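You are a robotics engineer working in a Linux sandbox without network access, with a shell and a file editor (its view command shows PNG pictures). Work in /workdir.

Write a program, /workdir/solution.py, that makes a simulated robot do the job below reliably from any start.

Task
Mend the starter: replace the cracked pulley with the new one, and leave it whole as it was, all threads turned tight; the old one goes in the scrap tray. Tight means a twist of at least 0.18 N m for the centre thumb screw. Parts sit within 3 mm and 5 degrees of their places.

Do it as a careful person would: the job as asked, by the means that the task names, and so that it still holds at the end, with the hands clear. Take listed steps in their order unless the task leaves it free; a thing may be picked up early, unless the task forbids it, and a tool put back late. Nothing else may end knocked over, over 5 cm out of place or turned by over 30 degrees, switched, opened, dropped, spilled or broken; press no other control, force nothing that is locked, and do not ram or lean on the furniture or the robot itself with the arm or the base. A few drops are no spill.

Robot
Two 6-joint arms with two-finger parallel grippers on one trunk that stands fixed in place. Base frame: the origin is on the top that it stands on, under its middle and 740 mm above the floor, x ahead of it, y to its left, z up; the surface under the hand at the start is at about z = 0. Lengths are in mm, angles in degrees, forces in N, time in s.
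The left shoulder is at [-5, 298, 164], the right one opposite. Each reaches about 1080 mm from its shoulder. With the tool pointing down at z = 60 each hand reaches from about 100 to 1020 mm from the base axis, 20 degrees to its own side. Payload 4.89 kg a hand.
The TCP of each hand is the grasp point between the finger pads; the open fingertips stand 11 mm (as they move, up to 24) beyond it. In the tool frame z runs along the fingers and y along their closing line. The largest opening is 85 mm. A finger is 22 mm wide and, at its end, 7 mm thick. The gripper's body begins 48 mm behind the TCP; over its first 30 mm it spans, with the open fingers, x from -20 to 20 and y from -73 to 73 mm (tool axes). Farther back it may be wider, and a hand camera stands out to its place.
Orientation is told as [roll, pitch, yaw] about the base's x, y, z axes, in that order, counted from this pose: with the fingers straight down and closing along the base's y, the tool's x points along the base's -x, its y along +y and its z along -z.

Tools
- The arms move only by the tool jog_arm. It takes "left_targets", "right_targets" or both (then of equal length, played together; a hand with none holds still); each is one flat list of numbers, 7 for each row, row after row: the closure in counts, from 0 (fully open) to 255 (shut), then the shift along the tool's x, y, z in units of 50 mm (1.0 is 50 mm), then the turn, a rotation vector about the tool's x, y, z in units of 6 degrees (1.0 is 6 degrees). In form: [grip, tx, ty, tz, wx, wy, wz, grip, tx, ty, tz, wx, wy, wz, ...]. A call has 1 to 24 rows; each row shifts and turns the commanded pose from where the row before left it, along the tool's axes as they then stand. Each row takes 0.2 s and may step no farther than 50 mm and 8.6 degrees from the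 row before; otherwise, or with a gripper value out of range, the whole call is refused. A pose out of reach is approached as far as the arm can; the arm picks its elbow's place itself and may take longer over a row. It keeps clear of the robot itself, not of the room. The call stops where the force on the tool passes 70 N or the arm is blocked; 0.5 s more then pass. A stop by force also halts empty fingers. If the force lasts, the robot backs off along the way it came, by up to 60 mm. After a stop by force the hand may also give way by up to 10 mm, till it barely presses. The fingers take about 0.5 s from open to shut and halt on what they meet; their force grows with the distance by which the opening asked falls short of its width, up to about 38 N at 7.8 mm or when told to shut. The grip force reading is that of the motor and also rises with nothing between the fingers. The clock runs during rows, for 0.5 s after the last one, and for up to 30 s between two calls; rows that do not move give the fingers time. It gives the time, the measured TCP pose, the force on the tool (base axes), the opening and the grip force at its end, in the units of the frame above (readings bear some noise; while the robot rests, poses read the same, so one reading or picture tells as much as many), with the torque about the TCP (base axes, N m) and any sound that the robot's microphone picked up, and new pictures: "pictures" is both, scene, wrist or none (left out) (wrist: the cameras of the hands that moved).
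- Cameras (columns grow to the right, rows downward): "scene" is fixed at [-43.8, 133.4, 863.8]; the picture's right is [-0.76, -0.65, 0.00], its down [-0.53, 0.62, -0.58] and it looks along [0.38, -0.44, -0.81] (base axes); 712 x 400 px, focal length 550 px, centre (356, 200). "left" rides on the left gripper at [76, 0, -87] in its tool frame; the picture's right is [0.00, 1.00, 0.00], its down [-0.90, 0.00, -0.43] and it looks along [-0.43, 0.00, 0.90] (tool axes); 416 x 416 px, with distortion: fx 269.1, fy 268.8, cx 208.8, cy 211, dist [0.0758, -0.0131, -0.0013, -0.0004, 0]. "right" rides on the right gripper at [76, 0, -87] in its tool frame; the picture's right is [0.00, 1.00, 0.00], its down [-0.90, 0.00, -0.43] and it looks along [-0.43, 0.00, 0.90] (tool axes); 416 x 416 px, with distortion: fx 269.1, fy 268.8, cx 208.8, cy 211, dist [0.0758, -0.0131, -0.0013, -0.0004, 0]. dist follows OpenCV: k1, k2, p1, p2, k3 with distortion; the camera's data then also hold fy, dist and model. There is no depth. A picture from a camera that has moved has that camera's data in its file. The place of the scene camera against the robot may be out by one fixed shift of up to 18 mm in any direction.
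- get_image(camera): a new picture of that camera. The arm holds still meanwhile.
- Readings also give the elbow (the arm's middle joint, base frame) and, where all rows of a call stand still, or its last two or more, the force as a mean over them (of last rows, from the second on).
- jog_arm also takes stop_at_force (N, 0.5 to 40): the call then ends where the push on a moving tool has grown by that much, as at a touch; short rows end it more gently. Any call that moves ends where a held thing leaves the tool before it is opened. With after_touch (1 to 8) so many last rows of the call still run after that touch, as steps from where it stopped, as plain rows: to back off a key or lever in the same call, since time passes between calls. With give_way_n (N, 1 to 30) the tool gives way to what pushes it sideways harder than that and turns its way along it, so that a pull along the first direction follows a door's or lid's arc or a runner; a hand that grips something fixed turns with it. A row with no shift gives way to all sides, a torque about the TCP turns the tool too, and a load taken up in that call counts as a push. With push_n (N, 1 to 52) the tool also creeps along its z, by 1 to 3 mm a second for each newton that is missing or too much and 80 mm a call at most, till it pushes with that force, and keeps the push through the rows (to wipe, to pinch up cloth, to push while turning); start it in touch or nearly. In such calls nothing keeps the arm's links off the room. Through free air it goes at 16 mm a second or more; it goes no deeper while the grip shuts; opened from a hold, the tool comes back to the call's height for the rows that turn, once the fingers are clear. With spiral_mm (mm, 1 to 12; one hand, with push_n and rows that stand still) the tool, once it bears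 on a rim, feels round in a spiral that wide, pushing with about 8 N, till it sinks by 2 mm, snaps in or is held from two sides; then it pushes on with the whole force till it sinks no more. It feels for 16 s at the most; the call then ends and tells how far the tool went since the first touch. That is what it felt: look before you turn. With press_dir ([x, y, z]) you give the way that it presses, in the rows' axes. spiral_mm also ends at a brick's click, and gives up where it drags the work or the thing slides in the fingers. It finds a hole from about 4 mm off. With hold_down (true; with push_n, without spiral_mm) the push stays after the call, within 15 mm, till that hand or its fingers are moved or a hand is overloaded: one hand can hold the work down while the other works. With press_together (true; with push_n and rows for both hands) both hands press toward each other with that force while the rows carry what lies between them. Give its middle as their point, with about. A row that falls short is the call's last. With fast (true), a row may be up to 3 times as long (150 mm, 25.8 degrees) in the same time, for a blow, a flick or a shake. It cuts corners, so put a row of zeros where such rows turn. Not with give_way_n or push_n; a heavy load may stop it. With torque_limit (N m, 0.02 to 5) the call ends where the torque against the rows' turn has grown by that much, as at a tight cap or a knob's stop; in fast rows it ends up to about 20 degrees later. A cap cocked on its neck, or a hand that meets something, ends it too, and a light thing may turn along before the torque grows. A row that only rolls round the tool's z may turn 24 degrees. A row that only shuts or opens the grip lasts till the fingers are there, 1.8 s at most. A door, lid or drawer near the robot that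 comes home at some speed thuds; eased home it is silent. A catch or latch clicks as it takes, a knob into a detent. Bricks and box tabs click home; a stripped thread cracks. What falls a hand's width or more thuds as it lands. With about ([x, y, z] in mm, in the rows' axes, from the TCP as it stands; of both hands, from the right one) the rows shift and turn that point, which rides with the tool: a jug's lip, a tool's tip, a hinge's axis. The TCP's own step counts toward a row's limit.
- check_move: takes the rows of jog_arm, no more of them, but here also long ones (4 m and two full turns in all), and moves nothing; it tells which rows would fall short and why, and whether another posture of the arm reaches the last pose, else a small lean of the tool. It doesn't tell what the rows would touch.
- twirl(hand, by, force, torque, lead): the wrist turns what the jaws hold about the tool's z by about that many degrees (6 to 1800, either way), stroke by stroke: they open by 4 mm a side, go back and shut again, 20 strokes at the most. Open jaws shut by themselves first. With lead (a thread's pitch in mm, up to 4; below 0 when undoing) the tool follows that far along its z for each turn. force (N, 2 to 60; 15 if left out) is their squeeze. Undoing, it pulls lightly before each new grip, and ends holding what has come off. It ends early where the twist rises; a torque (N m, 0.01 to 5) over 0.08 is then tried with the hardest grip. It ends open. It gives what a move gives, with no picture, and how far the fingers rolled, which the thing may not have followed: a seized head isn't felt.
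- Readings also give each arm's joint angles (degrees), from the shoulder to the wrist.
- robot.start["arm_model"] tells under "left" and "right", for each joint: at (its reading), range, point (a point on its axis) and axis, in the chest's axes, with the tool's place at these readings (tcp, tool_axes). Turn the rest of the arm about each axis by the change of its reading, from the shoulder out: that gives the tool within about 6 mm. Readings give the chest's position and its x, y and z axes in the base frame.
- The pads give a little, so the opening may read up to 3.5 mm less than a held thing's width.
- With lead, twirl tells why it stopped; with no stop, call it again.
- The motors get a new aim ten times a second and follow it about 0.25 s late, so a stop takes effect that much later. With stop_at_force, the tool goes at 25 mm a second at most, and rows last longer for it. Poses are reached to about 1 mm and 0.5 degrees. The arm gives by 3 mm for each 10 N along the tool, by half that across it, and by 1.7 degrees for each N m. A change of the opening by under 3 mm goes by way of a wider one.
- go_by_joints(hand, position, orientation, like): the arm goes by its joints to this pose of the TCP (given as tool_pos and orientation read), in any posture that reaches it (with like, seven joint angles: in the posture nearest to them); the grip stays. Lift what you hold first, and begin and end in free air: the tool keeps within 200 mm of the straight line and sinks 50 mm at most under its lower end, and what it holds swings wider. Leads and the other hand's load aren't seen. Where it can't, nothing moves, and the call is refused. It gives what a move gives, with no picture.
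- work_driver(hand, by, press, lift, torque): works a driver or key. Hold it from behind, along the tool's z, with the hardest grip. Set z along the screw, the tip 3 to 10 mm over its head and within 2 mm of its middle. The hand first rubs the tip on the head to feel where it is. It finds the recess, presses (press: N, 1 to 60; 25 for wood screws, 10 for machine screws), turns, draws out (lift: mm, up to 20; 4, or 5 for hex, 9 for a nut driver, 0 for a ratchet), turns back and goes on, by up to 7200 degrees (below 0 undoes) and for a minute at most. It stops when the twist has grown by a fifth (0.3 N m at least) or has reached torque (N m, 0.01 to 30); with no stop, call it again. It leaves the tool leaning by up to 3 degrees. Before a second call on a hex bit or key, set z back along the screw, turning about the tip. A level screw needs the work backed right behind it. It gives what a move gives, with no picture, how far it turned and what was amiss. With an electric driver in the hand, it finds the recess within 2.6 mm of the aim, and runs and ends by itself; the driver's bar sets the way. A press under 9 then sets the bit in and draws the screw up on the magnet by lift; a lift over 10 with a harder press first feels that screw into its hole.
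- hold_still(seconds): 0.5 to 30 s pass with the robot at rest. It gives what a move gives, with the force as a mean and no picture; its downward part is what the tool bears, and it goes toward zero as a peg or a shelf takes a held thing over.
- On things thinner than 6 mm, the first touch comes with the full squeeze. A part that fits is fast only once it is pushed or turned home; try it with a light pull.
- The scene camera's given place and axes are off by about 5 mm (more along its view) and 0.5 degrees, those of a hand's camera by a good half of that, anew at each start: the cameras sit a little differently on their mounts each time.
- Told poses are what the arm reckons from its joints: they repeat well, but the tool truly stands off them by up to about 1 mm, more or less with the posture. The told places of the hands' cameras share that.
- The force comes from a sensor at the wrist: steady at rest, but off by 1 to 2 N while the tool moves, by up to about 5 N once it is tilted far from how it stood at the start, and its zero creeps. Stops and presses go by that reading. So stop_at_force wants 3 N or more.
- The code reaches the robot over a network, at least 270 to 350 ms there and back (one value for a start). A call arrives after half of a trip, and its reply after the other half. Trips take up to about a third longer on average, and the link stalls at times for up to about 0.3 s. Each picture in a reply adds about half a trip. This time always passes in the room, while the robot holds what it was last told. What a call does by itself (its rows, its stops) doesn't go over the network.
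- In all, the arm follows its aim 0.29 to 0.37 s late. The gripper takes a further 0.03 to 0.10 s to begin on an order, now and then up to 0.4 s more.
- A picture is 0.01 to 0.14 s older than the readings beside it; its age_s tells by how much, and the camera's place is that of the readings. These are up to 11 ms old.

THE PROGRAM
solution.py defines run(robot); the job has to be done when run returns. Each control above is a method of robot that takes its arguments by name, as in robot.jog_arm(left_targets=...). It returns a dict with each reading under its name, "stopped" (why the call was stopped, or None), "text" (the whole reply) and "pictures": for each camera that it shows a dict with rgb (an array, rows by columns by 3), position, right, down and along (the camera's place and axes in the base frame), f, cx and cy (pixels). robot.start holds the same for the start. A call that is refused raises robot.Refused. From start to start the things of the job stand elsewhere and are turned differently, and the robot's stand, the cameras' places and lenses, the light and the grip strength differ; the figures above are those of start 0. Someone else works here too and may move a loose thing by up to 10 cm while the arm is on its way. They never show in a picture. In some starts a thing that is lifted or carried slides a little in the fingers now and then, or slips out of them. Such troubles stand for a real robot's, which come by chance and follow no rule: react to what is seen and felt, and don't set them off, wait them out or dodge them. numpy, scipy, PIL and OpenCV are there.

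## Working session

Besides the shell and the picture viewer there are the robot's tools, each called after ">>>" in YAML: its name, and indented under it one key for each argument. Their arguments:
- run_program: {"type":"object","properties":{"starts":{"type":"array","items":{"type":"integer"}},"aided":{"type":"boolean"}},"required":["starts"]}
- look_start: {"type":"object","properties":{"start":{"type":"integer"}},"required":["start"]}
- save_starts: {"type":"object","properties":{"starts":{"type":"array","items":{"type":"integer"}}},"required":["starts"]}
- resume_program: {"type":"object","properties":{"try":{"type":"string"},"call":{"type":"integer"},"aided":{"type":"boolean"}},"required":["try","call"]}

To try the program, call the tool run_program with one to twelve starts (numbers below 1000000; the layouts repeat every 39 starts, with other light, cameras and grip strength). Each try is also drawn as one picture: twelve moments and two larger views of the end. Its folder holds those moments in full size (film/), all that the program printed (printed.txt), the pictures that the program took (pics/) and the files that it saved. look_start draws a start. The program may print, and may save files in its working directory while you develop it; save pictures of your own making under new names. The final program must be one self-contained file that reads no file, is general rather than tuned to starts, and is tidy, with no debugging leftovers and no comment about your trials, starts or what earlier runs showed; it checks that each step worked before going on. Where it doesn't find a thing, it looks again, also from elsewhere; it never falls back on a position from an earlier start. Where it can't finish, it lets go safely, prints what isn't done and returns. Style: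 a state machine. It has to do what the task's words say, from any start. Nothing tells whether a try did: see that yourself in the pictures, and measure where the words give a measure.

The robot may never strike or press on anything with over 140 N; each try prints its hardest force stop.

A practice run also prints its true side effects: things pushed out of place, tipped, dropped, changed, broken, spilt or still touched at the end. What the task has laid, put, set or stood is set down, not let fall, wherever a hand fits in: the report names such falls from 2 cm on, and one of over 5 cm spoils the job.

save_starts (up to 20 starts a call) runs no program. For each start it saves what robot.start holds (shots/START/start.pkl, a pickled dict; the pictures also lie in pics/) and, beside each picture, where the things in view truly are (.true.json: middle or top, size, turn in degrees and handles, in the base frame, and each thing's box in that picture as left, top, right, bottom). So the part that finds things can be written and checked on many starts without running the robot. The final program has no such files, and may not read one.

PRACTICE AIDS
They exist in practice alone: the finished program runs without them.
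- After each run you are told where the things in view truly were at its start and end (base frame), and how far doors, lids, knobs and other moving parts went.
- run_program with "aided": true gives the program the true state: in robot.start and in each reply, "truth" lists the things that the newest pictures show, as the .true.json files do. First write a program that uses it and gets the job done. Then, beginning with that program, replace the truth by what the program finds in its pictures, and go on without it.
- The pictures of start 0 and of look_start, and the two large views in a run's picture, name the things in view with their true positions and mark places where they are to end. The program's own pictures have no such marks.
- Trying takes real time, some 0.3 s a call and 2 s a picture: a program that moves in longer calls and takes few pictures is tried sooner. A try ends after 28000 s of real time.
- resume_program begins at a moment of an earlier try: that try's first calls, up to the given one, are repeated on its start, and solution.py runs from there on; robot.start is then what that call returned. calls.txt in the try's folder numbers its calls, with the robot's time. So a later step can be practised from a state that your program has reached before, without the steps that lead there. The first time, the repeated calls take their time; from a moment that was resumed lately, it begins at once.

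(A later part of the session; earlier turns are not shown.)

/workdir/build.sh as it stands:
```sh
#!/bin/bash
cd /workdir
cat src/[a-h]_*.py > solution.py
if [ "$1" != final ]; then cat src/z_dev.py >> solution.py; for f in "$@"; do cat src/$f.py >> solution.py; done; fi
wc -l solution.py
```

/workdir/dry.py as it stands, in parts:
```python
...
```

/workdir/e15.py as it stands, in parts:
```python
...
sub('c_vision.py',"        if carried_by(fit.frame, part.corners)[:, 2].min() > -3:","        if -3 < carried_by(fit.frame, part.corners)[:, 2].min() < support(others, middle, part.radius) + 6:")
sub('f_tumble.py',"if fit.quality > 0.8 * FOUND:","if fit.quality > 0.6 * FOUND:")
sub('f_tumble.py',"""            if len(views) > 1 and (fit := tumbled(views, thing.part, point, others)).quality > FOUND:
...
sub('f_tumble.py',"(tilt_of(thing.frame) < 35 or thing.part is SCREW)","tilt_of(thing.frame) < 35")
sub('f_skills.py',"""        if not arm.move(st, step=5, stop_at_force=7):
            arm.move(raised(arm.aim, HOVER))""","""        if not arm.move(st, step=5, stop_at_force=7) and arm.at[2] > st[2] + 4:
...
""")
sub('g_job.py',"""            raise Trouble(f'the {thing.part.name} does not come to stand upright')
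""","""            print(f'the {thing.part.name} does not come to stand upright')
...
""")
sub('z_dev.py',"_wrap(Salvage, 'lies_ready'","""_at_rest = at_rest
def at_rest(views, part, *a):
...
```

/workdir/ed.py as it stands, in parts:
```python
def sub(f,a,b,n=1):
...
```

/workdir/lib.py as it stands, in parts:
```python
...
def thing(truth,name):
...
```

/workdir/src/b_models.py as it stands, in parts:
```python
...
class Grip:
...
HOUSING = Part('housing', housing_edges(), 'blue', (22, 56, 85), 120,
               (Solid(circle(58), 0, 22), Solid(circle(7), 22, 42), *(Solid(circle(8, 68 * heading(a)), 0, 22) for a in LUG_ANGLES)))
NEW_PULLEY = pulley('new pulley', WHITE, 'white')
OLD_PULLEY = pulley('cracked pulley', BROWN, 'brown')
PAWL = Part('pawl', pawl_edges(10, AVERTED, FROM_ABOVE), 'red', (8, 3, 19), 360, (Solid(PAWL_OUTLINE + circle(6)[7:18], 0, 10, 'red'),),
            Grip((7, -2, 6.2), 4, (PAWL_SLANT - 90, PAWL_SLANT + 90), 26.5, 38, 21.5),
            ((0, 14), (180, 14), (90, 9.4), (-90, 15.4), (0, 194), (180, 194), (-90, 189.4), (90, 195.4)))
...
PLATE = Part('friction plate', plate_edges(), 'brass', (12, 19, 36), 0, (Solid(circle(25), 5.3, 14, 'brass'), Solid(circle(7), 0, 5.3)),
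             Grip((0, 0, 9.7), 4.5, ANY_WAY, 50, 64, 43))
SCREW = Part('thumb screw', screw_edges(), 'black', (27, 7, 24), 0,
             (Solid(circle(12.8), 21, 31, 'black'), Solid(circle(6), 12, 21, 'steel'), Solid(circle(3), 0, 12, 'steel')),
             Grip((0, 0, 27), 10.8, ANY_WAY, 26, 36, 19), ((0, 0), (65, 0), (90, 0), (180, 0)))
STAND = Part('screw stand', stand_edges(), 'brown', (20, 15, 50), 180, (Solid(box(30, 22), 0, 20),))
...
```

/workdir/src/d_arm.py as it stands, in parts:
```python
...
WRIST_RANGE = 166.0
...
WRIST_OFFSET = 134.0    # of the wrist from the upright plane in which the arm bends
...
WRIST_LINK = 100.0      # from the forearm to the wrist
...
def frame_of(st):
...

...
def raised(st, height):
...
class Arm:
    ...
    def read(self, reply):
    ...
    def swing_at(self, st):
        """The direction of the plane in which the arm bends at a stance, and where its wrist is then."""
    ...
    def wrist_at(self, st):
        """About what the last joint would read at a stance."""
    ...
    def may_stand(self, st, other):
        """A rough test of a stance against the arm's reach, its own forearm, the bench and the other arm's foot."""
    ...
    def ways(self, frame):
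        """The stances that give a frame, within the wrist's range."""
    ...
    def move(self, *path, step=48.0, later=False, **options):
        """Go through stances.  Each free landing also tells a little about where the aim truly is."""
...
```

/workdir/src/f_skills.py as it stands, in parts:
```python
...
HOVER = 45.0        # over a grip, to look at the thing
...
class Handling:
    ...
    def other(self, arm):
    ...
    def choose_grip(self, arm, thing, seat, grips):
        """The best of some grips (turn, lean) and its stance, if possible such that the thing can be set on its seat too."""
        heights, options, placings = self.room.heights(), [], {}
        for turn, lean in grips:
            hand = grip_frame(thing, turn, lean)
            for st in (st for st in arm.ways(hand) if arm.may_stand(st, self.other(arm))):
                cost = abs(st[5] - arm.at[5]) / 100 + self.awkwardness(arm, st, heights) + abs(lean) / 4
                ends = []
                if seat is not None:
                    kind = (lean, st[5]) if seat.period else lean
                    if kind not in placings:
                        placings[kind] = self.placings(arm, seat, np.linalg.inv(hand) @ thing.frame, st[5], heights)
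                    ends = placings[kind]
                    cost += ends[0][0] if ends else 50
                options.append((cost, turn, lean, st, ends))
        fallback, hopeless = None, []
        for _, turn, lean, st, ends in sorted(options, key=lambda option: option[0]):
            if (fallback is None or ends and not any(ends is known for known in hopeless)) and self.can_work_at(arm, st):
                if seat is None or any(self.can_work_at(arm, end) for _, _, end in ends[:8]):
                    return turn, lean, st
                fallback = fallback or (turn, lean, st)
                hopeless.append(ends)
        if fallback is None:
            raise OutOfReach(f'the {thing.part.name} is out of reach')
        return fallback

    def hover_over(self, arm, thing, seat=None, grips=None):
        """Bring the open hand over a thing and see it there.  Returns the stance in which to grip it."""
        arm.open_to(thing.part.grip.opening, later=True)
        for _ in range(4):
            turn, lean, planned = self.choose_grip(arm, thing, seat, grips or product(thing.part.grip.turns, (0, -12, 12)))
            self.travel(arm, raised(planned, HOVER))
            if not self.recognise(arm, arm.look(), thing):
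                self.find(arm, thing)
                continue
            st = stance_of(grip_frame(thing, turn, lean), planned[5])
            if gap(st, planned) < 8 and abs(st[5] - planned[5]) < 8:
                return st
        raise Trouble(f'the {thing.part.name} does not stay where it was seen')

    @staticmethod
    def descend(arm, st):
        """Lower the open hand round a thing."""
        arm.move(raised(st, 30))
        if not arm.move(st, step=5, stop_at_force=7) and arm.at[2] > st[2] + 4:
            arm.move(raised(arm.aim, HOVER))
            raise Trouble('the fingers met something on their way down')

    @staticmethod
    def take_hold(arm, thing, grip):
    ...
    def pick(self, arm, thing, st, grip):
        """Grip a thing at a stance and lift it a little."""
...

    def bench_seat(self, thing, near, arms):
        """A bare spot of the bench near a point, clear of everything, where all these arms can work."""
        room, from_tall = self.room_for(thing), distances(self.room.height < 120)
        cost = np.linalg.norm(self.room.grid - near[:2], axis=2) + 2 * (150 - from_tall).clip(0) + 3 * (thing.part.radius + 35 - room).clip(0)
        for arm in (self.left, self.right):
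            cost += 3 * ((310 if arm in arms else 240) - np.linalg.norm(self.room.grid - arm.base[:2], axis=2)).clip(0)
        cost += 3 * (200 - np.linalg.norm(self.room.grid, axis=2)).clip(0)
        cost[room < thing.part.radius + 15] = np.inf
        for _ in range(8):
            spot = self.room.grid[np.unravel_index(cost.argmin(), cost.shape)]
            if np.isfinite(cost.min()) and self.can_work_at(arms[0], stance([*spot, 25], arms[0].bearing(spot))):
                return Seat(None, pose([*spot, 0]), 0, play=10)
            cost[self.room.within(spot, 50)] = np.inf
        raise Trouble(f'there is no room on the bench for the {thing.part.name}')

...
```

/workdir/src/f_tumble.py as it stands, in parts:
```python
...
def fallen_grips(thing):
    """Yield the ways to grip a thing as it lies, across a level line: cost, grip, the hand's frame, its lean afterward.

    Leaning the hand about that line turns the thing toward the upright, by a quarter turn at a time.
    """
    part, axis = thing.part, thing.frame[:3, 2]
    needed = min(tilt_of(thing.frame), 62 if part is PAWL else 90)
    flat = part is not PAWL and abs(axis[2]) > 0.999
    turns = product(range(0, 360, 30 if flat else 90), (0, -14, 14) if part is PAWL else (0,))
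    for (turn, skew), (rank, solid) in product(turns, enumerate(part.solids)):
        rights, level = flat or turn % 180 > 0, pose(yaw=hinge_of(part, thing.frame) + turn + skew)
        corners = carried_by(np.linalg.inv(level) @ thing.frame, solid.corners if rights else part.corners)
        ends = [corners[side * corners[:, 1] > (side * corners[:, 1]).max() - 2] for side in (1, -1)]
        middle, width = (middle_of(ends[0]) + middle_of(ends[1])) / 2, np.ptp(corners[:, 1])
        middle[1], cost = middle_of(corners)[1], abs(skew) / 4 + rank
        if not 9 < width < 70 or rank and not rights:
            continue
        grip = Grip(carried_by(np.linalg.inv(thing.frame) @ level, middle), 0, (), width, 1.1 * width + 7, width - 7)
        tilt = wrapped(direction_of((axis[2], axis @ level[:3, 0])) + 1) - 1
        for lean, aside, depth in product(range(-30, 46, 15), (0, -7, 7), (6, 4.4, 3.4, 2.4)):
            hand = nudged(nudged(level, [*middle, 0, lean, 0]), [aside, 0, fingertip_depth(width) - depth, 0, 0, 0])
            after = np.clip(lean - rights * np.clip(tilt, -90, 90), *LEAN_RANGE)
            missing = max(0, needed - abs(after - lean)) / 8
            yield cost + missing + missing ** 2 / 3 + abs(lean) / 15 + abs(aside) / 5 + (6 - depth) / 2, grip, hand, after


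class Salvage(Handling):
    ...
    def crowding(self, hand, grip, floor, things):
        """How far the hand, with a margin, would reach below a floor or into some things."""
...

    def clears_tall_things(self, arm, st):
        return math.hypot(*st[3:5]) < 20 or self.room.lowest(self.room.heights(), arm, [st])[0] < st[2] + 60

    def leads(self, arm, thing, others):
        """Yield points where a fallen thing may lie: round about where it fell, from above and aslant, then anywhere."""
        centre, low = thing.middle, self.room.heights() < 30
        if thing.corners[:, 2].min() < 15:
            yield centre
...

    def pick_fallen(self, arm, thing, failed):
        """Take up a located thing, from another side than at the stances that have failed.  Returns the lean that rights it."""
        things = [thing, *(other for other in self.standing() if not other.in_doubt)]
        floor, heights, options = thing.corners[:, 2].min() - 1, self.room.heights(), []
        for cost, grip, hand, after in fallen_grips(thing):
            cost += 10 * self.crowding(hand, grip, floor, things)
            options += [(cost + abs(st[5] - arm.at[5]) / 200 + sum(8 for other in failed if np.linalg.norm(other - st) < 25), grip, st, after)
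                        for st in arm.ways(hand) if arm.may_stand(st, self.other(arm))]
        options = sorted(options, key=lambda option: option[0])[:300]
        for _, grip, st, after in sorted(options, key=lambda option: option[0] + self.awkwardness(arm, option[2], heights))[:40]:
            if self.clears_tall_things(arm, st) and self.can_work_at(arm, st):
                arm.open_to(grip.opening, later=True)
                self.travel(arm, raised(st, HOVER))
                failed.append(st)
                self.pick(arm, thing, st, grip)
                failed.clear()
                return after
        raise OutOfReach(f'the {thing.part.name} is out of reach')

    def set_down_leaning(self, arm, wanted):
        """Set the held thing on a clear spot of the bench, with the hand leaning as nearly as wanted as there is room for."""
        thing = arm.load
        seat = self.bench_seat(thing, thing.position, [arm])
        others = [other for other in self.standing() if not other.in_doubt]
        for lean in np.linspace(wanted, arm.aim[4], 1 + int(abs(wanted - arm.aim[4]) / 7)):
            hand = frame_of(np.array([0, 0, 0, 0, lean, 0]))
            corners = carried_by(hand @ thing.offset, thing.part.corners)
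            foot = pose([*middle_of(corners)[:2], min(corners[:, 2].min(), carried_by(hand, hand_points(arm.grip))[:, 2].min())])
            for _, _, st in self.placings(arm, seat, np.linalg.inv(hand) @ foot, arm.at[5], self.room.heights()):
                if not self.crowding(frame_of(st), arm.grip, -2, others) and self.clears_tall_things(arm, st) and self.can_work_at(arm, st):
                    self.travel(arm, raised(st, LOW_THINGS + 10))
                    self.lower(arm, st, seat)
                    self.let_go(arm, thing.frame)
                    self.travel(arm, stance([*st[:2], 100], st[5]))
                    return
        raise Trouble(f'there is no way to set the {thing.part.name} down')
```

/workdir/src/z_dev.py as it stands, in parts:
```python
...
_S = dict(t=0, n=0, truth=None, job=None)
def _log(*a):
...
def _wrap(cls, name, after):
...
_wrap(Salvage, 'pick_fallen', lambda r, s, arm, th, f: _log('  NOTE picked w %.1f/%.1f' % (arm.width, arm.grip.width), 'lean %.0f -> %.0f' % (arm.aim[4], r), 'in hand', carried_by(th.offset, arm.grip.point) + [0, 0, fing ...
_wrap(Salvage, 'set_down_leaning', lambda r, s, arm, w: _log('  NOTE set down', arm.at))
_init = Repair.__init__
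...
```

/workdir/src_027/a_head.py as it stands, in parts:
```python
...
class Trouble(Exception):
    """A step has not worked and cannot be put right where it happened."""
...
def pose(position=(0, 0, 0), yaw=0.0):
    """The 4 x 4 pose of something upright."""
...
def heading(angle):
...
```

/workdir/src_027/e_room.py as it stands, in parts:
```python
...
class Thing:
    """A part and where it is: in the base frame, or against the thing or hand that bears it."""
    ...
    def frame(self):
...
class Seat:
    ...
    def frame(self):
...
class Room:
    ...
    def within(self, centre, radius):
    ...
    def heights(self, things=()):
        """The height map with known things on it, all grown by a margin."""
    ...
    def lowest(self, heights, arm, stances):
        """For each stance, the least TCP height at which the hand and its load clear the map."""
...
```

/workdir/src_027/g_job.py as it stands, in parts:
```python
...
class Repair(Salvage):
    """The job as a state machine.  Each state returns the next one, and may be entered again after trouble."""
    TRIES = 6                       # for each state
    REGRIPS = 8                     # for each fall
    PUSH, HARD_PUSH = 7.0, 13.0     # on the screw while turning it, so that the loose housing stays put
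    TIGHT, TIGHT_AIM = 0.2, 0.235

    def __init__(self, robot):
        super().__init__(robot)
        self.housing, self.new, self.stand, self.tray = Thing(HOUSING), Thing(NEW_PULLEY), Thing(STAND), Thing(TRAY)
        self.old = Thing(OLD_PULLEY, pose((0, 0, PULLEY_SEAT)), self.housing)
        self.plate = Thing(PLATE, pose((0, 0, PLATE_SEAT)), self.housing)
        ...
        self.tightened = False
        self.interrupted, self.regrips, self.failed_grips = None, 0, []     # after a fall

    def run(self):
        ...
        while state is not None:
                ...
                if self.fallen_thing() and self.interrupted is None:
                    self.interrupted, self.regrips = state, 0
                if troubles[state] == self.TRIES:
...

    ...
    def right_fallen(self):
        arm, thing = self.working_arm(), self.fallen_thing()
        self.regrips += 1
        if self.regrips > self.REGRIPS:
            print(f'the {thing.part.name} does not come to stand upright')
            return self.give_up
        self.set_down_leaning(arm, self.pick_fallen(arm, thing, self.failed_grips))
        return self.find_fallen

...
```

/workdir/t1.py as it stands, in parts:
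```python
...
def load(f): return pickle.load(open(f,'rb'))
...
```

```bash
cd /workdir && python - <<'E'
from ed import *
sub('f_tumble.py', '''    def clears_tall_things(self, arm, st):
        return math.hypot(*st[3:5]) < 20 or self.room.lowest(self.room.heights(), arm, [st])[0] < st[2] + 60
''', '''    def clears_tall_things(self, arm, st):
        """Whether the hand, the wrist and the forearm's end, which come low as the hand leans, stay off all that is mapped."""
        heights, (swing, wrist) = self.room.heights(), arm.swing_at(st)
        forearm = wrist + WRIST_OFFSET * arm.wrist_sense * heading(swing + 90)
        return math.hypot(*st[3:5]) < 20 or self.room.lowest(heights, arm, [st])[0] < st[2] + 60 and all(
            heights[self.room.within(point, 50)].max() < point[2] - 20 for point in (wrist, forearm, forearm - WRIST_LINK * heading(swing)))
''')
sub('f_tumble.py', '''            yield cost + missing + missing ** 2 / 3 + abs(lean) / 15 + abs(aside) / 5 + (6 - depth) / 2, grip, hand, after
''', '''            strain = abs(lean) / 15 + max(0, after - 50) / 10 + abs(aside) / 5 + (6 - depth) / 2
            yield cost + missing + missing ** 2 / 3 + strain, grip, hand, after
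''')
sub('f_tumble.py', '''    def pick_fallen(self, arm, thing, failed):
        """Take up a located thing, from another side than at the stances that have failed.  Returns the lean that rights it."""''',
'''    def pick_fallen(self, arm, thing, tried):
        """Take up a located thing, by preference in a way not yet tried.  Returns the lean that rights it."""''')
sub('f_tumble.py', '''            options += [(cost + abs(st[5] - arm.at[5]) / 200 + sum(8 for other in failed if np.linalg.norm(other - st) < 25), grip, st, after)
                        for st in arm.ways(hand) if arm.may_stand(st, self.other(arm))]
''', '''            for st in (st for st in arm.ways(hand) if arm.may_stand(st, self.other(arm))):
                repeats = sum(8 * (np.linalg.norm(other - st) < 25) + 1.5 * (abs(other[4] - st[4]) < 5) for other in tried)
                options.append((cost + repeats + abs(st[5] - arm.at[5]) / 200, grip, st, after))
''')
sub('f_tumble.py', '''                failed.append(st)
                self.pick(arm, thing, st, grip)
                failed.clear()
''', '''                tried.append(st)
                self.pick(arm, thing, st, grip)
''')
sub('f_tumble.py', '''        seat = self.bench_seat(thing, thing.position, [arm])
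''', '''        seat = self.bench_seat(thing, thing.position, [arm], abs(wanted) * 1.3)
''')
sub('f_skills.py', '''    def bench_seat(self, thing, near, arms):
''', '''    def bench_seat(self, thing, near, arms, extra_room=0.0):
''')
sub('f_skills.py', '''        cost = np.linalg.norm(self.room.grid - near[:2], axis=2) + 2 * (150 - from_tall).clip(0) + 3 * (thing.part.radius + 35 - room).clip(0)
''', '''        cost = np.linalg.norm(self.room.grid - near[:2], axis=2) + 2 * (150 + 1.5 * extra_room - from_tall).clip(0)
        cost += 3 * (thing.part.radius + 35 + extra_room - room).clip(0)
''')
sub('f_skills.py', '''        raise Trouble(f'the {thing.part.name} does not stay where it was seen')
''', '''        thing.fallen = thing.base is None
        raise Trouble(f'the {thing.part.name} does not stay where it was seen')
''')
sub('f_skills.py', '''            arm.move(raised(arm.aim, HOVER))
            raise Trouble(f'the fingers did not close on the {thing.part.name}')
''', '''            arm.move(raised(arm.aim, HOVER))
            thing.fallen |= thing.base is None
            raise Trouble(f'the fingers did not close on the {thing.part.name}')
''')
sub('g_job.py', '''        self.interrupted, self.regrips, self.failed_grips = None, 0, []     # after a fall
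''', '''        self.interrupted, self.regrips = None, []       # after a fall: the state to go back to, the stances of the grips tried
''')
sub('g_job.py', '''self.interrupted, self.regrips = state, 0''', '''self.interrupted, self.regrips = state, []''')
sub('g_job.py', '''        self.regrips += 1
        if self.regrips > self.REGRIPS:
''', '''        if len(self.regrips) == self.REGRIPS:
''')
sub('g_job.py', '''self.pick_fallen(arm, thing, self.failed_grips)''', '''self.pick_fallen(arm, thing, self.regrips)''')
sub('g_job.py', '''    REGRIPS = 8                     # for each fall''', '''    REGRIPS = 10                    # for each fall''')
sub('z_dev.py', "_wrap(Salvage, 'set_down_leaning', lambda r, s, arm, w: _log('  NOTE set down', arm.at))", "_wrap(Handling, 'let_go', lambda r, s, arm, *a: _S.get('state') in ('right_fallen', 'find_fallen') and _log('  NOTE set down', arm.at))")
E
cat > t10.py <<'E'
exec(''.join(open(f'/workdir/src/{f}.py').read() for f in ('a_head','b_models','c_vision','d_arm','e_room','f_skills','f_tumble','g_job')))
import pickle,glob,sys
np.set_printoptions(suppress=True,precision=0,linewidth=200)
class R:
    start=pickle.load(open(glob.glob('/workdir/shots/*/start.pkl')[0],'rb'))
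for run in ('031_start42','031_start60','031_start46','031_start56','031_start39'):
    job=Repair(R); job.room.bare,job.room.height=pickle.load(open(f'runs/{run}/room.pkl','rb'))
    d=pickle.load(open(f'runs/{run}/v010.pkl','rb')); P={p.name:p for p in (HOUSING,NEW_PULLEY,OLD_PULLEY,STAND,PLATE,PAWL,SCREW)}
    job.things=[Thing(P[n],f) for n,f in d['things'] if n!='thumb screw']; job.can_work_at=lambda *a:True; arm=job.left
    near=job.things[0].position+[20,100,0]; th=Thing(SCREW,pose(near))
    for wanted in (0,50,67,-35):
        seat=job.bench_seat(th,near,[arm],abs(wanted)*1.3); g=Grip((0,0,0),0,(),26,36,19)
        sts=[np.array([*seat.frame[:2,3],35,0,wanted,y]) for y in range(-270,120,15)]
        a=[s for s in sts if arm.may_stand(s,job.right) and abs(arm.wrist_at(s))<WRIST_RANGE]; b=[s for s in a if job.clears_tall_things(arm,s)]; c=[s for s in b if not job.crowding(frame_of(s),g,-2,job.things)]
        print(run,wanted,seat.frame[:2,3],len(a),len(b),len(c),np.array([s[5] for s in c]))
    print('  old touch', job.clears_tall_things(arm,np.array([239,-245,39,0,52,0.])))
E
python t10.py
```

```text
031_start42 0 [ 230. -285.] 22 22 22 [-225. -210. -195. -180. -165. -150. -135. -120. -105.  -90.  -75.  -60.  -45.  -30.  -15.    0.   15.   30.   45.   60.   75.   90.]
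031_start42 50 [ 240. -120.] 17 7 7 [-195. -150. -135. -120. -105.    0.   15.]
031_start42 67 [ 240. -120.] 10 2 2 [-120. -105.]
031_start42 -35 [ 240. -120.] 21 13 13 [-210. -195. -180. -165. -150.  -15.    0.   15.   30.   45.   60.   75.   90.]
  old touch False
031_start60 0 [ 315. -180.] 22 22 22 [-210. -195. -180. -165. -150. -135. -120. -105.  -90.  -75.  -60.  -45.  -30.  -15.    0.   15.   30.   45.   60.   75.   90.  105.]
031_start60 50 [ 255. -190.] 17 9 9 [-210. -195. -150. -135. -120. -105.  -90.  -75.   30.]
031_start60 67 [ 235. -195.] 9 4 3 [-120. -105.  -90.]
031_start60 -35 [ 290. -175.] 22 15 14 [-180. -165. -150. -135. -120.  -45.  -30.  -15.    0.   15.   30.   45.   60.   75.]
  old touch False
031_start46 0 [ 315. -180.] 22 22 22 [-210. -195. -180. -165. -150. -135. -120. -105.  -90.  -75.  -60.  -45.  -30.  -15.    0.   15.   30.   45.   60.   75.   90.  105.]
031_start46 50 [ 270. -145.] 17 9 9 [-210. -195. -180. -135. -120. -105.  -90.  -75.    0.]
031_start46 67 [ 270. -145.] 10 4 3 [-120. -105.  -90.]
031_start46 -35 [ 270. -145.] 22 15 15 [-180. -165. -150. -135.  -45.  -30.  -15.    0.   15.   30.   45.   60.   75.   90.  105.]
  old touch False
031_start56 0 [ 255. -225.] 22 22 22 [-225. -210. -195. -180. -165. -150. -135. -120. -105.  -90.  -75.  -60.  -45.  -30.  -15.    0.   15.   30.   45.   60.   75.   90.]
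031_start56 50 [ 205. -100.] 17 8 8 [-210. -195. -150. -135. -120. -105.  -90.    0.]
031_start56 67 [210. -95.] 10 4 4 [-120. -105.  -90.    0.]
031_start56 -35 [ 205. -130.] 21 13 13 [-210. -195. -180.  -45.  -30.  -15.    0.   15.   30.   45.   60.   75.   90.]
  old touch False
031_start39 0 [ 265. -230.] 22 22 22 [-225. -210. -195. -180. -165. -150. -135. -120. -105.  -90.  -75.  -60.  -45.  -30.  -15.    0.   15.   30.   45.   60.   75.   90.]
031_start39 50 [ 250. -125.] 18 10 10 [-210. -195. -180. -150. -135. -120. -105.  -90.    0.   15.]
031_start39 67 [ 250. -125.] 10 3 3 [-120. -105.  -90.]
031_start39 -35 [ 245. -245.] 22 16 16 [-165. -150. -135. -120.  -75.  -60.  -45.  -30.  -15.    0.   15.   30.   45.   60.   75.   90.]
  old touch False
```

```bash
cd /workdir && ./build.sh y_drop && python dry.py 2>&1 | tail -1; cp -r src src_032
```

```text
1913 solution.py
   (470, -200) 130.0 wrist -119 11
```

>>> run_program:
  starts: [40,41,44,53,58,66]
  aided: true

```text
start 40: the program ran to its end; ended at 795 s after 443 calls; force stops 0; side effects: none; picture: runs/032_start40/film.png
truly, at the start (base frame, mm): recoil starter housing middle [305.0, -370.0, 24.0], turned -90.0 degrees; new pulley middle [199.0, -144.0, 16.0], turned -171.0 degrees; starter pawl middle [297.0, -363.0, 39.0], turned 90.0 degrees; friction plate middle [315.0, -370.0, 47.0], turned -90.0 degrees; centre thumb screw middle [315.0, -370.0, 50.0], turned -90.0 degrees; cracked pulley middle [315.0, -370.0, 28.0], turned -90.0 degrees; scrap top [310.0, -590.0, 4.0], turned -90.0 degrees; case thumb nut middle [429.0, 25.0, 8.0], turned -90.0 degrees; screw stand middle [395.0, -180.0, 10.0], turned -90.0 degrees; case thumb nut middle [367.0, 25.0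, 8.0], turned -90.0 degrees; leaflet middle [572.0, -360.0, 133.0], turned -89.0 degrees; case thumb nut middle [305.0, 25.0, 8.0], turned -90.0 degrees; gear case cover middle [412.0, 177.0, 22.0], turned -90.0 degrees; scrap tray middle [310.0, -590.0, 14.0], turned -90.0 degrees; pin block middle [305.0, 190.0, 7.0], turned -90.0 degrees
truly, at the end (base frame, mm): recoil starter housing middle [306.0, -369.0, 24.0], turned -90.0 degrees; new pulley middle [316.0, -369.0, 28.0], turned 89.0 degrees; starter pawl middle [333.0, -375.0, 39.0], turned -91.0 degrees; starter pawl middle [299.0, -361.0, 39.0], turned 91.0 degrees; friction plate middle [316.0, -369.0, 47.0], turned 105.0 degrees; centre thumb screw middle [316.0, -369.0, 50.0], turned 179.0 degrees; cracked pulley middle [309.0, -590.0, 20.0], turned -90.0 degrees; scrap top [310.0, -590.0, 4.0], turned -90.0 degrees; scrap tray middle [310.0, -590.0, 14.0], turned -90.0 degrees; gear case cover middle [412.0, 177.0, 22.0], turned -90.0 degrees; leaflet middle [627.0, 450.0, 133.0], turned -90.0 degrees; leaflet middle [572.0, -360.0, 133.0], turned -89.0 degrees; pin block middle [305.0, 190.0, 7.0], turned -90.0 degrees; case thumb nut middle [429.0, 25.0, 8.0], turned -90.0 degrees; case thumb nut middle [367.0, 25.0, 8.0], turned -90.0 degrees; case thumb nut middle [305.0, 25.0, 8.0], turned -90.0 degrees
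remove_plate: the friction plate slipped out of the fingers
remove_pulley: the cracked pulley slipped out of the fingers
fit_pawls: the pawl slipped out of the fingers
The starter is mended, and the old pulley is in the scrap tray.

start 41: the program ran to its end; ended at 2552 s after 1137 calls; force stops 0; side effects: none; picture: runs/032_start41/film.png
truly, at the start (base frame, mm): recoil starter housing middle [205.0, -420.0, 24.0], turned -90.0 degrees; new pulley middle [167.0, -213.0, 16.0], turned -118.0 degrees; friction plate middle [215.0, -420.0, 47.0], turned -90.0 degrees; centre thumb screw middle [215.0, -420.0, 50.0], turned -90.0 degrees; cracked pulley middle [215.0, -420.0, 28.0], turned -90.0 degrees; scrap top [210.0, -640.0, 4.0], turned -90.0 degrees; case thumb nut middle [329.0, -25.0, 8.0], turned -90.0 degrees; screw stand middle [295.0, -230.0, 10.0], turned -90.0 degrees; gear case cover middle [312.0, 127.0, 22.0], turned -90.0 degrees; leaflet middle [472.0, -412.0, 133.0], turned -87.0 degrees; scrap tray middle [210.0, -640.0, 14.0], turned -90.0 degrees; throttle lockout lever middle [68.0, -1186.0, 10.0], turned -84.0 degrees; upper handle shell middle [223.0, -1218.0, 7.0], turned -86.0 degrees
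truly, at the end (base frame, mm): recoil starter housing middle [206.0, -421.0, 24.0], turned -91.0 degrees; new pulley middle [167.0, -213.0, 16.0], turned -118.0 degrees; starter pawl middle [198.0, -414.0, 39.0], turned 89.0 degrees; friction plate middle [215.0, -421.0, 47.0], turned -90.0 degrees; centre thumb screw middle [215.0, -340.0, 12.0], turned 43.0 degrees; cracked pulley middle [215.0, -421.0, 28.0], turned -91.0 degrees; scrap top [210.0, -640.0, 4.0], turned -90.0 degrees; screw stand middle [295.0, -230.0, 10.0], turned -90.0 degrees; leaflet middle [472.0, -412.0, 133.0], turned -87.0 degrees; scrap tray middle [210.0, -640.0, 14.0], turned -90.0 degrees
stow_screw: the thumb screw slipped out of the fingers
right_fallen: the fingers met something on their way down
find_fallen: the thumb screw is not to be found
find_fallen: the thumb screw is not to be found
right_fallen: the fingers did not close on the thumb screw
find_fallen: the thumb screw is not to be found
find_fallen: the thumb screw is not to be found
find_fallen: the thumb screw is not to be found
find_fallen: the thumb screw is not to be found
Not done: fitting the new pulley; fitting the pawls; closing the starter and tightening its screw; putting the old pulley in the scrap tray

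start 44: the program ran to its end; ended at 1650 s after 865 calls; force stops 0; side effects: none; picture: runs/032_start44/film.png
truly, at the start (base frame, mm): recoil starter housing middle [305.0, -270.0, 24.0], turned -90.0 degrees; new pulley middle [208.0, -21.0, 16.0], turned 101.0 degrees; starter pawl middle [333.0, -277.0, 39.0], turned -90.0 degrees; friction plate middle [315.0, -270.0, 47.0], turned -90.0 degrees; centre thumb screw middle [315.0, -270.0, 50.0], turned -90.0 degrees; cracked pulley middle [315.0, -270.0, 28.0], turned -90.0 degrees; scrap top [310.0, -490.0, 4.0], turned -90.0 degrees; leaflet middle [556.0, -388.0, 133.0], turned -96.0 degrees; scrap tray middle [310.0, -490.0, 14.0], turned -90.0 degrees; screw stand middle [395.0, -80.0, 10.0], turned -90.0 degrees; case thumb nut middle [429.0, 125.0, 8.0], turned -90.0 degrees
truly, at the end (base frame, mm): recoil starter housing middle [306.0, -267.0, 24.0], turned -90.0 degrees; new pulley middle [316.0, -267.0, 28.0], turned 90.0 degrees; starter pawl middle [298.0, -261.0, 39.0], turned 91.0 degrees; friction plate middle [316.0, -268.0, 47.0], turned -35.0 degrees; centre thumb screw middle [316.0, -267.0, 50.0], turned -58.0 degrees; cracked pulley middle [310.0, -489.0, 20.0], turned -90.0 degrees; scrap top [310.0, -490.0, 4.0], turned -90.0 degrees; scrap tray middle [310.0, -490.0, 14.0], turned -90.0 degrees; leaflet middle [556.0, -388.0, 133.0], turned -96.0 degrees; gear case cover middle [412.0, 277.0, 22.0], turned -90.0 degrees; case thumb nut middle [429.0, 125.0, 8.0], turned -90.0 degrees; grease stopper middle [305.0, 235.0, 17.0], turned -90.0 degrees; pin block middle [305.0, 290.0, 7.0], turned -90.0 degrees; case thumb nut middle [367.0, 125.0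, 8.0], turned -90.0 degrees; case thumb nut middle [305.0, 125.0, 8.0], turned -90.0 degrees; leaflet middle [627.0, 550.0, 133.0], turned -90.0 degrees
stow_screw: the thumb screw slipped out of the fingers
stow_screw: the thumb screw slipped out of the fingers
remove_pulley: the cracked pulley slipped out of the fingers
fit_pulley: the new pulley slipped out of the fingers
fit_pawls: the pawl slipped out of the fingers
fit_pawls: the pawl slipped out of the fingers
fit_plate: the friction plate slipped out of the fingers
The starter is mended, and the old pulley is in the scrap tray.

start 53: the program ran to its end; ended at 639 s after 330 calls; force stops 0; side effects: none; picture: runs/032_start53/film.png
truly, at the start (base frame, mm): recoil starter housing middle [305.0, -370.0, 24.0], turned -90.0 degrees; new pulley middle [256.0, -149.0, 16.0], turned -144.0 degrees; friction plate middle [315.0, -370.0, 47.0], turned -90.0 degrees; centre thumb screw middle [315.0, -370.0, 50.0], turned -90.0 degrees; cracked pulley middle [315.0, -370.0, 28.0], turned -90.0 degrees; scrap top [310.0, -590.0, 4.0], turned -90.0 degrees; scrap tray middle [310.0, -590.0, 14.0], turned -90.0 degrees; case thumb nut middle [367.0, 25.0, 8.0], turned -90.0 degrees; case thumb nut middle [429.0, 25.0, 8.0], turned -90.0 degrees; leaflet middle [625.0, -391.0, 133.0], turned -90.0 degrees; case thumb nut middle [305.0, 25.0, 8.0], turned -90.0 degrees; screw stand middle [395.0, -180.0, 10.0], turned -90.0 degrees; grease stopper middle [305.0, 135.0, 17.0], turned -90.0 degrees; gear case cover middle [412.0, 177.0, 22.0], turned -90.0 degrees; dowel pin middle [305.0, 190.0, 16.0], turned -90.0 degrees; pin block middle [305.0, 190.0, 7.0], turned -90.0 degrees
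truly, at the end (base frame, mm): recoil starter housing middle [305.0, -370.0, 24.0], turned -90.0 degrees; new pulley middle [305.0, -203.0, 16.0], turned -122.0 degrees; starter pawl middle [465.0, -311.0, 27.0], turned -69.0 degrees; starter pawl middle [427.0, -309.0, 27.0], turned 109.0 degrees; friction plate middle [425.0, -81.0, 7.0], turned -90.0 degrees; centre thumb screw middle [395.0, -179.0, 24.0], turned 112.0 degrees; cracked pulley middle [446.0, -310.0, 16.0], turned -71.0 degrees; scrap top [310.0, -590.0, 4.0], turned -90.0 degrees; leaflet middle [625.0, -391.0, 133.0], turned -90.0 degrees; screw stand middle [395.0, -180.0, 10.0], turned -90.0 degrees; scrap tray middle [310.0, -590.0, 14.0], turned -90.0 degrees; case thumb nut middle [429.0, 25.0, 8.0], turned -90.0 degrees; case thumb nut middle [367.0, 25.0, 8.0], turned -90.0 degrees; case thumb nut middle [305.0, 25.0, 8.0], turned -90.0 degrees
stow_screw: the thumb screw slipped out of the fingers
remove_pulley: the cracked pulley slipped out of the fingers
fit_pulley: the new pulley slipped out of the fingers
right_fallen: the new pulley is out of reach
right_fallen: the fingers did not close on the new pulley
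right_fallen: the new pulley is out of reach
right_fallen: the fingers did not close on the new pulley
right_fallen: the fingers did not close on the new pulley
right_fallen: the new pulley is out of reach
Not done: fitting the new pulley; fitting the pawls; closing the starter and tightening its screw; putting the old pulley in the scrap tray

start 58: the program ran to its end; ended at 1215 s after 713 calls; force stops 0; side effects: none; picture: runs/032_start58/film.png
truly, at the start (base frame, mm): recoil starter housing middle [303.0, -355.0, 24.0], turned -100.0 degrees; new pulley middle [253.0, -63.0, 16.0], turned 173.0 degrees; starter pawl middle [297.0, -347.0, 39.0], turned 80.0 degrees; friction plate middle [313.0, -357.0, 47.0], turned -100.0 degrees; centre thumb screw middle [313.0, -357.0, 50.0], turned -100.0 degrees; cracked pulley middle [313.0, -357.0, 28.0], turned -100.0 degrees; scrap top [310.0, -590.0, 4.0], turned -90.0 degrees; case thumb nut middle [429.0, 25.0, 8.0], turned -90.0 degrees; scrap tray middle [310.0, -590.0, 14.0], turned -90.0 degrees; case thumb nut middle [367.0, 25.0, 8.0], turned -90.0 degrees; leaflet middle [587.0, -309.0, 133.0], turned -100.0 degrees; gear case cover middle [412.0, 177.0, 22.0], turned -90.0 degrees; screw stand middle [395.0, -180.0, 10.0], turned -90.0 degrees; case thumb nut middle [305.0, 25.0, 8.0], turned -90.0 degrees
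truly, at the end (base frame, mm): recoil starter housing middle [300.0, -355.0, 24.0], turned -100.0 degrees; new pulley middle [310.0, -356.0, 28.0], turned -99.0 degrees; starter pawl middle [293.0, -346.0, 39.0], turned 80.0 degrees; friction plate middle [310.0, -357.0, 47.0], turned 180.0 degrees; centre thumb screw middle [310.0, -356.0, 50.0], turned -21.0 degrees; cracked pulley middle [309.0, -593.0, 20.0], turned -90.0 degrees; scrap top [310.0, -590.0, 4.0], turned -90.0 degrees; scrap tray middle [310.0, -590.0, 14.0], turned -90.0 degrees; gear case cover middle [412.0, 177.0, 22.0], turned -90.0 degrees; leaflet middle [627.0, 450.0, 133.0], turned -90.0 degrees; case thumb nut middle [429.0, 25.0, 8.0], turned -90.0 degrees; leaflet middle [587.0, -309.0, 133.0], turned -100.0 degrees; case thumb nut middle [367.0, 25.0, 8.0], turned -90.0 degrees; case thumb nut middle [305.0, 25.0, 8.0], turned -90.0 degrees
remove_plate: the friction plate slipped out of the fingers
remove_pulley: the cracked pulley slipped out of the fingers
remove_pulley: the cracked pulley slipped out of the fingers
fit_pawls: the pawl slipped out of the fingers
fit_pawls: the pawl slipped out of the fingers
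start_screw: the thumb screw slipped out of the fingers
The starter is mended, and the old pulley is in the scrap tray.

start 66: the program ran to its end; ended at 1251 s after 692 calls; force stops 0; side effects: none; picture: runs/032_start66/film.png
truly, at the start (base frame, mm): recoil starter housing middle [309.0, -349.0, 24.0], turned -102.0 degrees; new pulley middle [248.0, -163.0, 16.0], turned -87.0 degrees; starter pawl middle [303.0, -340.0, 39.0], turned 78.0 degrees; friction plate middle [319.0, -350.0, 47.0], turned -102.0 degrees; centre thumb screw middle [319.0, -350.0, 50.0], turned -102.0 degrees; cracked pulley middle [319.0, -350.0, 28.0], turned -102.0 degrees; scrap top [310.0, -590.0, 4.0], turned -90.0 degrees; leaflet middle [549.0, -391.0, 133.0], turned -95.0 degrees; case thumb nut middle [367.0, 25.0, 8.0], turned -90.0 degrees; screw stand middle [395.0, -180.0, 10.0], turned -90.0 degrees; scrap tray middle [310.0, -590.0, 14.0], turned -90.0 degrees; case thumb nut middle [429.0, 25.0, 8.0], turned -90.0 degrees; case thumb nut middle [305.0, 25.0, 8.0], turned -90.0 degrees; grease stopper middle [305.0, 135.0, 17.0], turned -90.0 degrees; gear case cover middle [412.0, 177.0, 22.0], turned -90.0 degrees; dowel pin middle [305.0, 190.0, 16.0], turned -90.0 degrees
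truly, at the end (base frame, mm): recoil starter housing middle [307.0, -348.0, 24.0], turned -101.0 degrees; new pulley middle [317.0, -350.0, 28.0], turned -102.0 degrees; starter pawl middle [301.0, -340.0, 39.0], turned 78.0 degrees; friction plate middle [317.0, -350.0, 47.0], turned -98.0 degrees; centre thumb screw middle [317.0, -350.0, 50.0], turned 166.0 degrees; cracked pulley middle [310.0, -591.0, 20.0], turned -105.0 degrees; scrap top [310.0, -590.0, 4.0], turned -90.0 degrees; scrap tray middle [310.0, -590.0, 14.0], turned -90.0 degrees; leaflet middle [549.0, -391.0, 133.0], turned -95.0 degrees; gear case cover middle [412.0, 177.0, 22.0], turned -90.0 degrees; leaflet middle [627.0, 450.0, 133.0], turned -90.0 degrees; case thumb nut middle [429.0, 25.0, 8.0], turned -90.0 degrees
remove_plate: the friction plate slipped out of the fingers
remove_pulley: the cracked pulley slipped out of the fingers
right_fallen: the fingers did not close on the cracked pulley
fit_pulley: the new pulley slipped out of the fingers
fit_pawls: the pawl slipped out of the fingers
fit_pawls: the pawl slipped out of the fingers
scrap_pulley: the cracked pulley slipped out of the fingers
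The starter is mended, and the old pulley is in the scrap tray.
```

```bash
cd /workdir; python s.py 032 53 41 | cut -c1-180 | head -120
```

```text
== start41 t=2552 chk 34 last give_up
    181 induced drop of thumb screw u 0.16 [ 226.7 -392.1 103.6 0. -0. -141.1]
    186 T:stow_screw the thumb screw slipped out of the fingers
    259 rest q0.38 tilt 65 ERR [-1.3 -1.8 -4. ] T64
    288 rest q0.23 tilt 180 ERR [61.2 5.8 0.5] T64
    346 rest q0.40 tilt 90 ERR [-88. -31.7 2.5] T64
    364 ready False tilt 65
    364   loc thumb_screw v31 q0.17 [ 228.6 -402.8 16.7] tilt 35 ERR [ 13.6 -61.8 4.7] {[215, -341, 12], T64}
    380 T:right_fallen the fingers met something on their way down
    399 rest q0.43 tilt 90 ERR [ 27.3 -56.1 26.9] T64
    465 rest q0.41 tilt 65 ERR [ 55.4 -67.2 -5.6] T64
    481 rest q0.38 tilt 65 ERR [ 54.9 -84.9 -4.7] T64
    495 rest q0.40 tilt 65 ERR [ 54.9 -91.8 -4.6] T64
    555 rest q0.49 tilt 65 ERR [ 18.9 -56.7 9.1] T64
    590 rest q0.44 tilt 65 ERR [-1.6 -0.1 0.9] T64
    605 rest q0.35 tilt 65 ERR [ 40. -116.8 6.3] T64
    686 rest q0.31 tilt 90 ERR [-59.8 136.2 4.6] T64
    705 rest q0.37 tilt 90 ERR [-2.6 -1.4 -2. ] T64
    729 rest q0.31 tilt 65 ERR [ 50.1 -31.2 3.3] T64
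    729 T:find_fallen the thumb screw is not to be found
    729   loc thumb_screw v77 q0.14 [ 272. -368.3 24.6] tilt 47 ERR [ 57. -27.3 12.6] {[215, -341, 12], T64}
    745 rest q0.45 tilt 65 ERR [ 23. -63.2 6.7] T64
    814 rest q0.32 tilt 65 ERR [ 55.7 -78. -4.6] T64
    838 rest q0.40 tilt 65 ERR [-0.3 -0.3 -1.9] T64
    889 rest q0.45 tilt 65 ERR [ 25.4 -63.9 7.8] T64
    904 rest q0.49 tilt 90 ERR [ 22.9 -53.2 25.2] T64
    923 rest q0.41 tilt 90 ERR [-87.4 -30.9 3.2] T64
    1002 rest q0.41 tilt 90 ERR [-87.4 -27.9 6.1] T64
    1025 rest q0.47 tilt 65 ERR [-41.8 131.1 -0.1] T64
    1039 rest q0.34 tilt 65 ERR [ 46.5 -87.1 2.4] T64
    1039 T:find_fallen the thumb screw is not to be found
    1039   loc thumb_screw v120 q0.20 [ 262.3 -431.5 14.5] tilt 63 ERR [ 47.3 -90.5 2.5] {[215, -341, 12], T64}
    1057 rest q0.49 tilt 90 ERR [ 24.3 -54.6 24.9] T64
    1130 rest q0.22 tilt 65 ERR [ 46.6 -48.7 -1. ] T64
    1146 rest q0.28 tilt 65 ERR [ 54.6 -91.1 -2.5] T64
    1190 rest q0.48 tilt 90 ERR [ 23.2 -54.4 23.9] T64
    1207 rest q0.45 tilt 65 ERR [ 24.3 -64.5 7. ] T64
    1227 rest q0.32 tilt 90 ERR [-15.6 6.1 2.1] T64
    1227 ready False tilt 53
    1227   loc thumb_screw v147 q0.36 [ 209.4 -334.8 20.5] tilt 53 ERR [-5.6 6.2 8.5] {[215, -341, 12], T64}
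    1244 T:right_fallen the fingers did not close on the thumb screw
    1261 rest q0.31 tilt 90 ERR [-7.7 6.5 5. ] T65
    1334 rest q0.44 tilt 65 ERR [-34.4 122.7 11.1] T65
    1353 rest q0.33 tilt 65 ERR [ 2.2 -7.2 -4.4] T65
    1426 rest q0.37 tilt 65 ERR [-0.9 -0.5 -3.9] T65
    1445 rest q0.31 tilt 90 ERR [-72. -52.7 15. ] T65
    1468 rest q0.36 tilt 65 ERR [-57.9 138.2 10.7] T65
    1550 rest q0.30 tilt 65 ERR [-53.2 135.1 3.2] T65
    1569 rest q0.36 tilt 90 ERR [-1.1 2.5 -1.3] T65
    1584 rest q0.25 tilt 90 ERR [ 66.2 -114.8 3.6] T65
    1584 T:find_fallen the thumb screw is not to be found
    1584   loc thumb_screw v195 q0.15 [ 282.1 -460.6 16.1] tilt 110 ERR [ 67.1 -120.6 4.1] {[215, -340, 12], T65}
    1608 rest q0.38 tilt 180 ERR [ 7.8 -0.7 8.9] T65
    1679 rest q0.37 tilt 90 ERR [-2.1 -2.7 -1.5] T65
    1690 rest q0.39 tilt 65 ERR [-52.2 -97.4 -0.4] T65
    1710 rest q0.39 tilt 65 ERR [-32.8 126. 9. ] T65
    1761 rest q0.28 tilt 90 ERR [ 67.4 -39.2 1.6] T65
    1779 rest q0.36 tilt 65 ERR [ 0.3 -4.1 -3.9] T65
    1788 find_fallen ched as far as the arm can: row 13 (row 13: the arm would meet the other arm; short by 3.0 mm and 0.0 degrees)
    1798 rest q0.26 tilt 65 ERR [ 55.1 -75.2 -1.7] T65
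    1868 rest q0.31 tilt 65 ERR [-52.9 133.5 1.2] T65
    1887 rest q0.28 tilt 90 ERR [ 34.9 -27.9 14.5] T65
    1898 T:find_fallen the thumb screw is not to be found
    1887   loc thumb_screw v241 q0.16 [ 256.9 -363. 27.9] tilt 74 ERR [ 41.9 -23. 15.9] {[215, -340, 12], T65}
    1918 rest q0.44 tilt 65 ERR [-1.8 0.4 -0.7] T65
    1980 rest q0.42 tilt 65 ERR [-1.4 -0.3 -0. ] T65
    1998 rest q0.31 tilt 65 ERR [-52.7 133.4 1. ] T65
    2010 rest q0.40 tilt 65 ERR [ 53.2 -129.3 7.2] T65
    2071 rest q0.33 tilt 65 ERR [-86.7 -33.6 -2.8] T65
    2089 rest q0.44 tilt 65 ERR [-93.2 -22.7 -5.4] T65
    2108 rest q0.35 tilt 90 ERR [-3.4 3.7 0.2] T65
== start53 t=639 chk 3 last give_up
    150 induced drop of thumb screw u 0.07 [ 319.2 -357.6 102.9 0. -0.1 35.5]
    154 T:stow_screw the thumb screw slipped out of the fingers
    220 rest q0.71 tilt 65 ERR [-0.7 1.5 0. ] T64
    220 ready False tilt 65
    220   loc thumb_screw v18 q0.54 [ 306. -193.1 9.6] tilt 67 ERR [-1. 0.9 0.6] {[307, -194, 9], T64}
    238 picked w 25.9/25.6 lean -15 -> 50 in hand [ 7.4 -0. 6. ]
    255 set down [ 280.1 -244.1 87.7 0.1 49.8 -89.8]
    277 rest q0.93 tilt 0 ERR [-1.2 0.6 -1.3] T0
    277 ready True tilt 0 1.00/0.50 1.00/0.50 0.12/0.50 0.12/0.50 1.00/0.50
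    277   loc thumb_screw v22 q0.33 [ 272.7 -233.5 18.6] tilt 34 ERR [-7.3 1.5 2.6] {[280, -235, 16], T0}
    325 slide friction q0.72 [ 1.   0.  -1.3] tilt 0.1 ERR [-0.   1.3] z-0.8 yaw 0.0 tilt 0
    351 induced drop of cracked pulley u 0.84 [ 425.3 -319.1 90.5 0.2 0.1 47.1]
    356 T:remove_pulley the cracked pulley slipped out of the fingers
    399 ready False tilt 0
    399   loc cracked_pulley v38 q0.64 [ 426. -317.7 18.2] tilt 0 ERR [-2. 0.3 1.2] {[428, -318, 17], T2}
    413 picked w 56.8/56.8 lean -0 -> -0 in hand [ 0.3 -0. 1.6]
    424 set down [ 445.4 -310. 83.2 -0. 0.1 -45.1]
    444 ready True tilt 0 1.00/0.54 0.92/0.55 1.00/0.55 0.82/0.55
    444   loc cracked_pulley v42 q0.68 [ 445.4 -310.3 15.8] tilt 0 ERR [-0.6 -0.3 -0.2] {[446, -310, 16], T0}
    464 induced drop of new pulley u 0.45 [ 301.8 -197.6 88.6 -0.1 -0.1 13.3]
    469 T:fit_pulley the new pulley slipped out of the fingers
    509 ready False tilt 48
    509   loc new_pulley v51 q0.44 [ 515.3 -317.9 46.2] tilt 48 ERR [ 210.3 -114.9 30.2] {[305, -203, 16], T0}
    509 T:right_fallen the new pulley is out of reach
    518 ready False tilt 53
    518   loc new_pulley v53 q0.41 [ 501.4 -340.8 63.6] tilt 53 ERR [ 196.4 -137.8 47.6] {[305, -203, 16], T0}
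    534 T:right_fallen the fingers did not close on the new pulley
    557 ready False tilt 58
    557   loc new_pulley v58 q0.45 [ 513.8 -339.6 52.4] tilt 58 ERR [ 208.8 -136.6 36.4] {[305, -203, 16], T0}
    557 T:right_fallen the new pulley is out of reach
    565 ready False tilt 125
    565   loc new_pulley v60 q0.42 [ 498.4 -322.8 38. ] tilt 125 ERR [ 193.4 -119.8 22. ] {[305, -203, 16], T0}
    585 T:right_fallen the fingers did not close on the new pulley
    598 ready False tilt 52
    598   loc new_pulley v62 q0.43 [ 495.4 -320.5 71.5] tilt 52 ERR [ 190.4 -117.5 55.5] {[305, -203, 16], T0}
    614 T:right_fallen the fingers did not close on the new pulley
    633 ready False tilt 58
    633   loc new_pulley v66 q0.44 [ 506.6 -350.9 61.4] tilt 58 ERR [ 201.6 -147.9 45.4] {[305, -203, 16], T0}
    633 T:right_fallen the new pulley is out of reach
```

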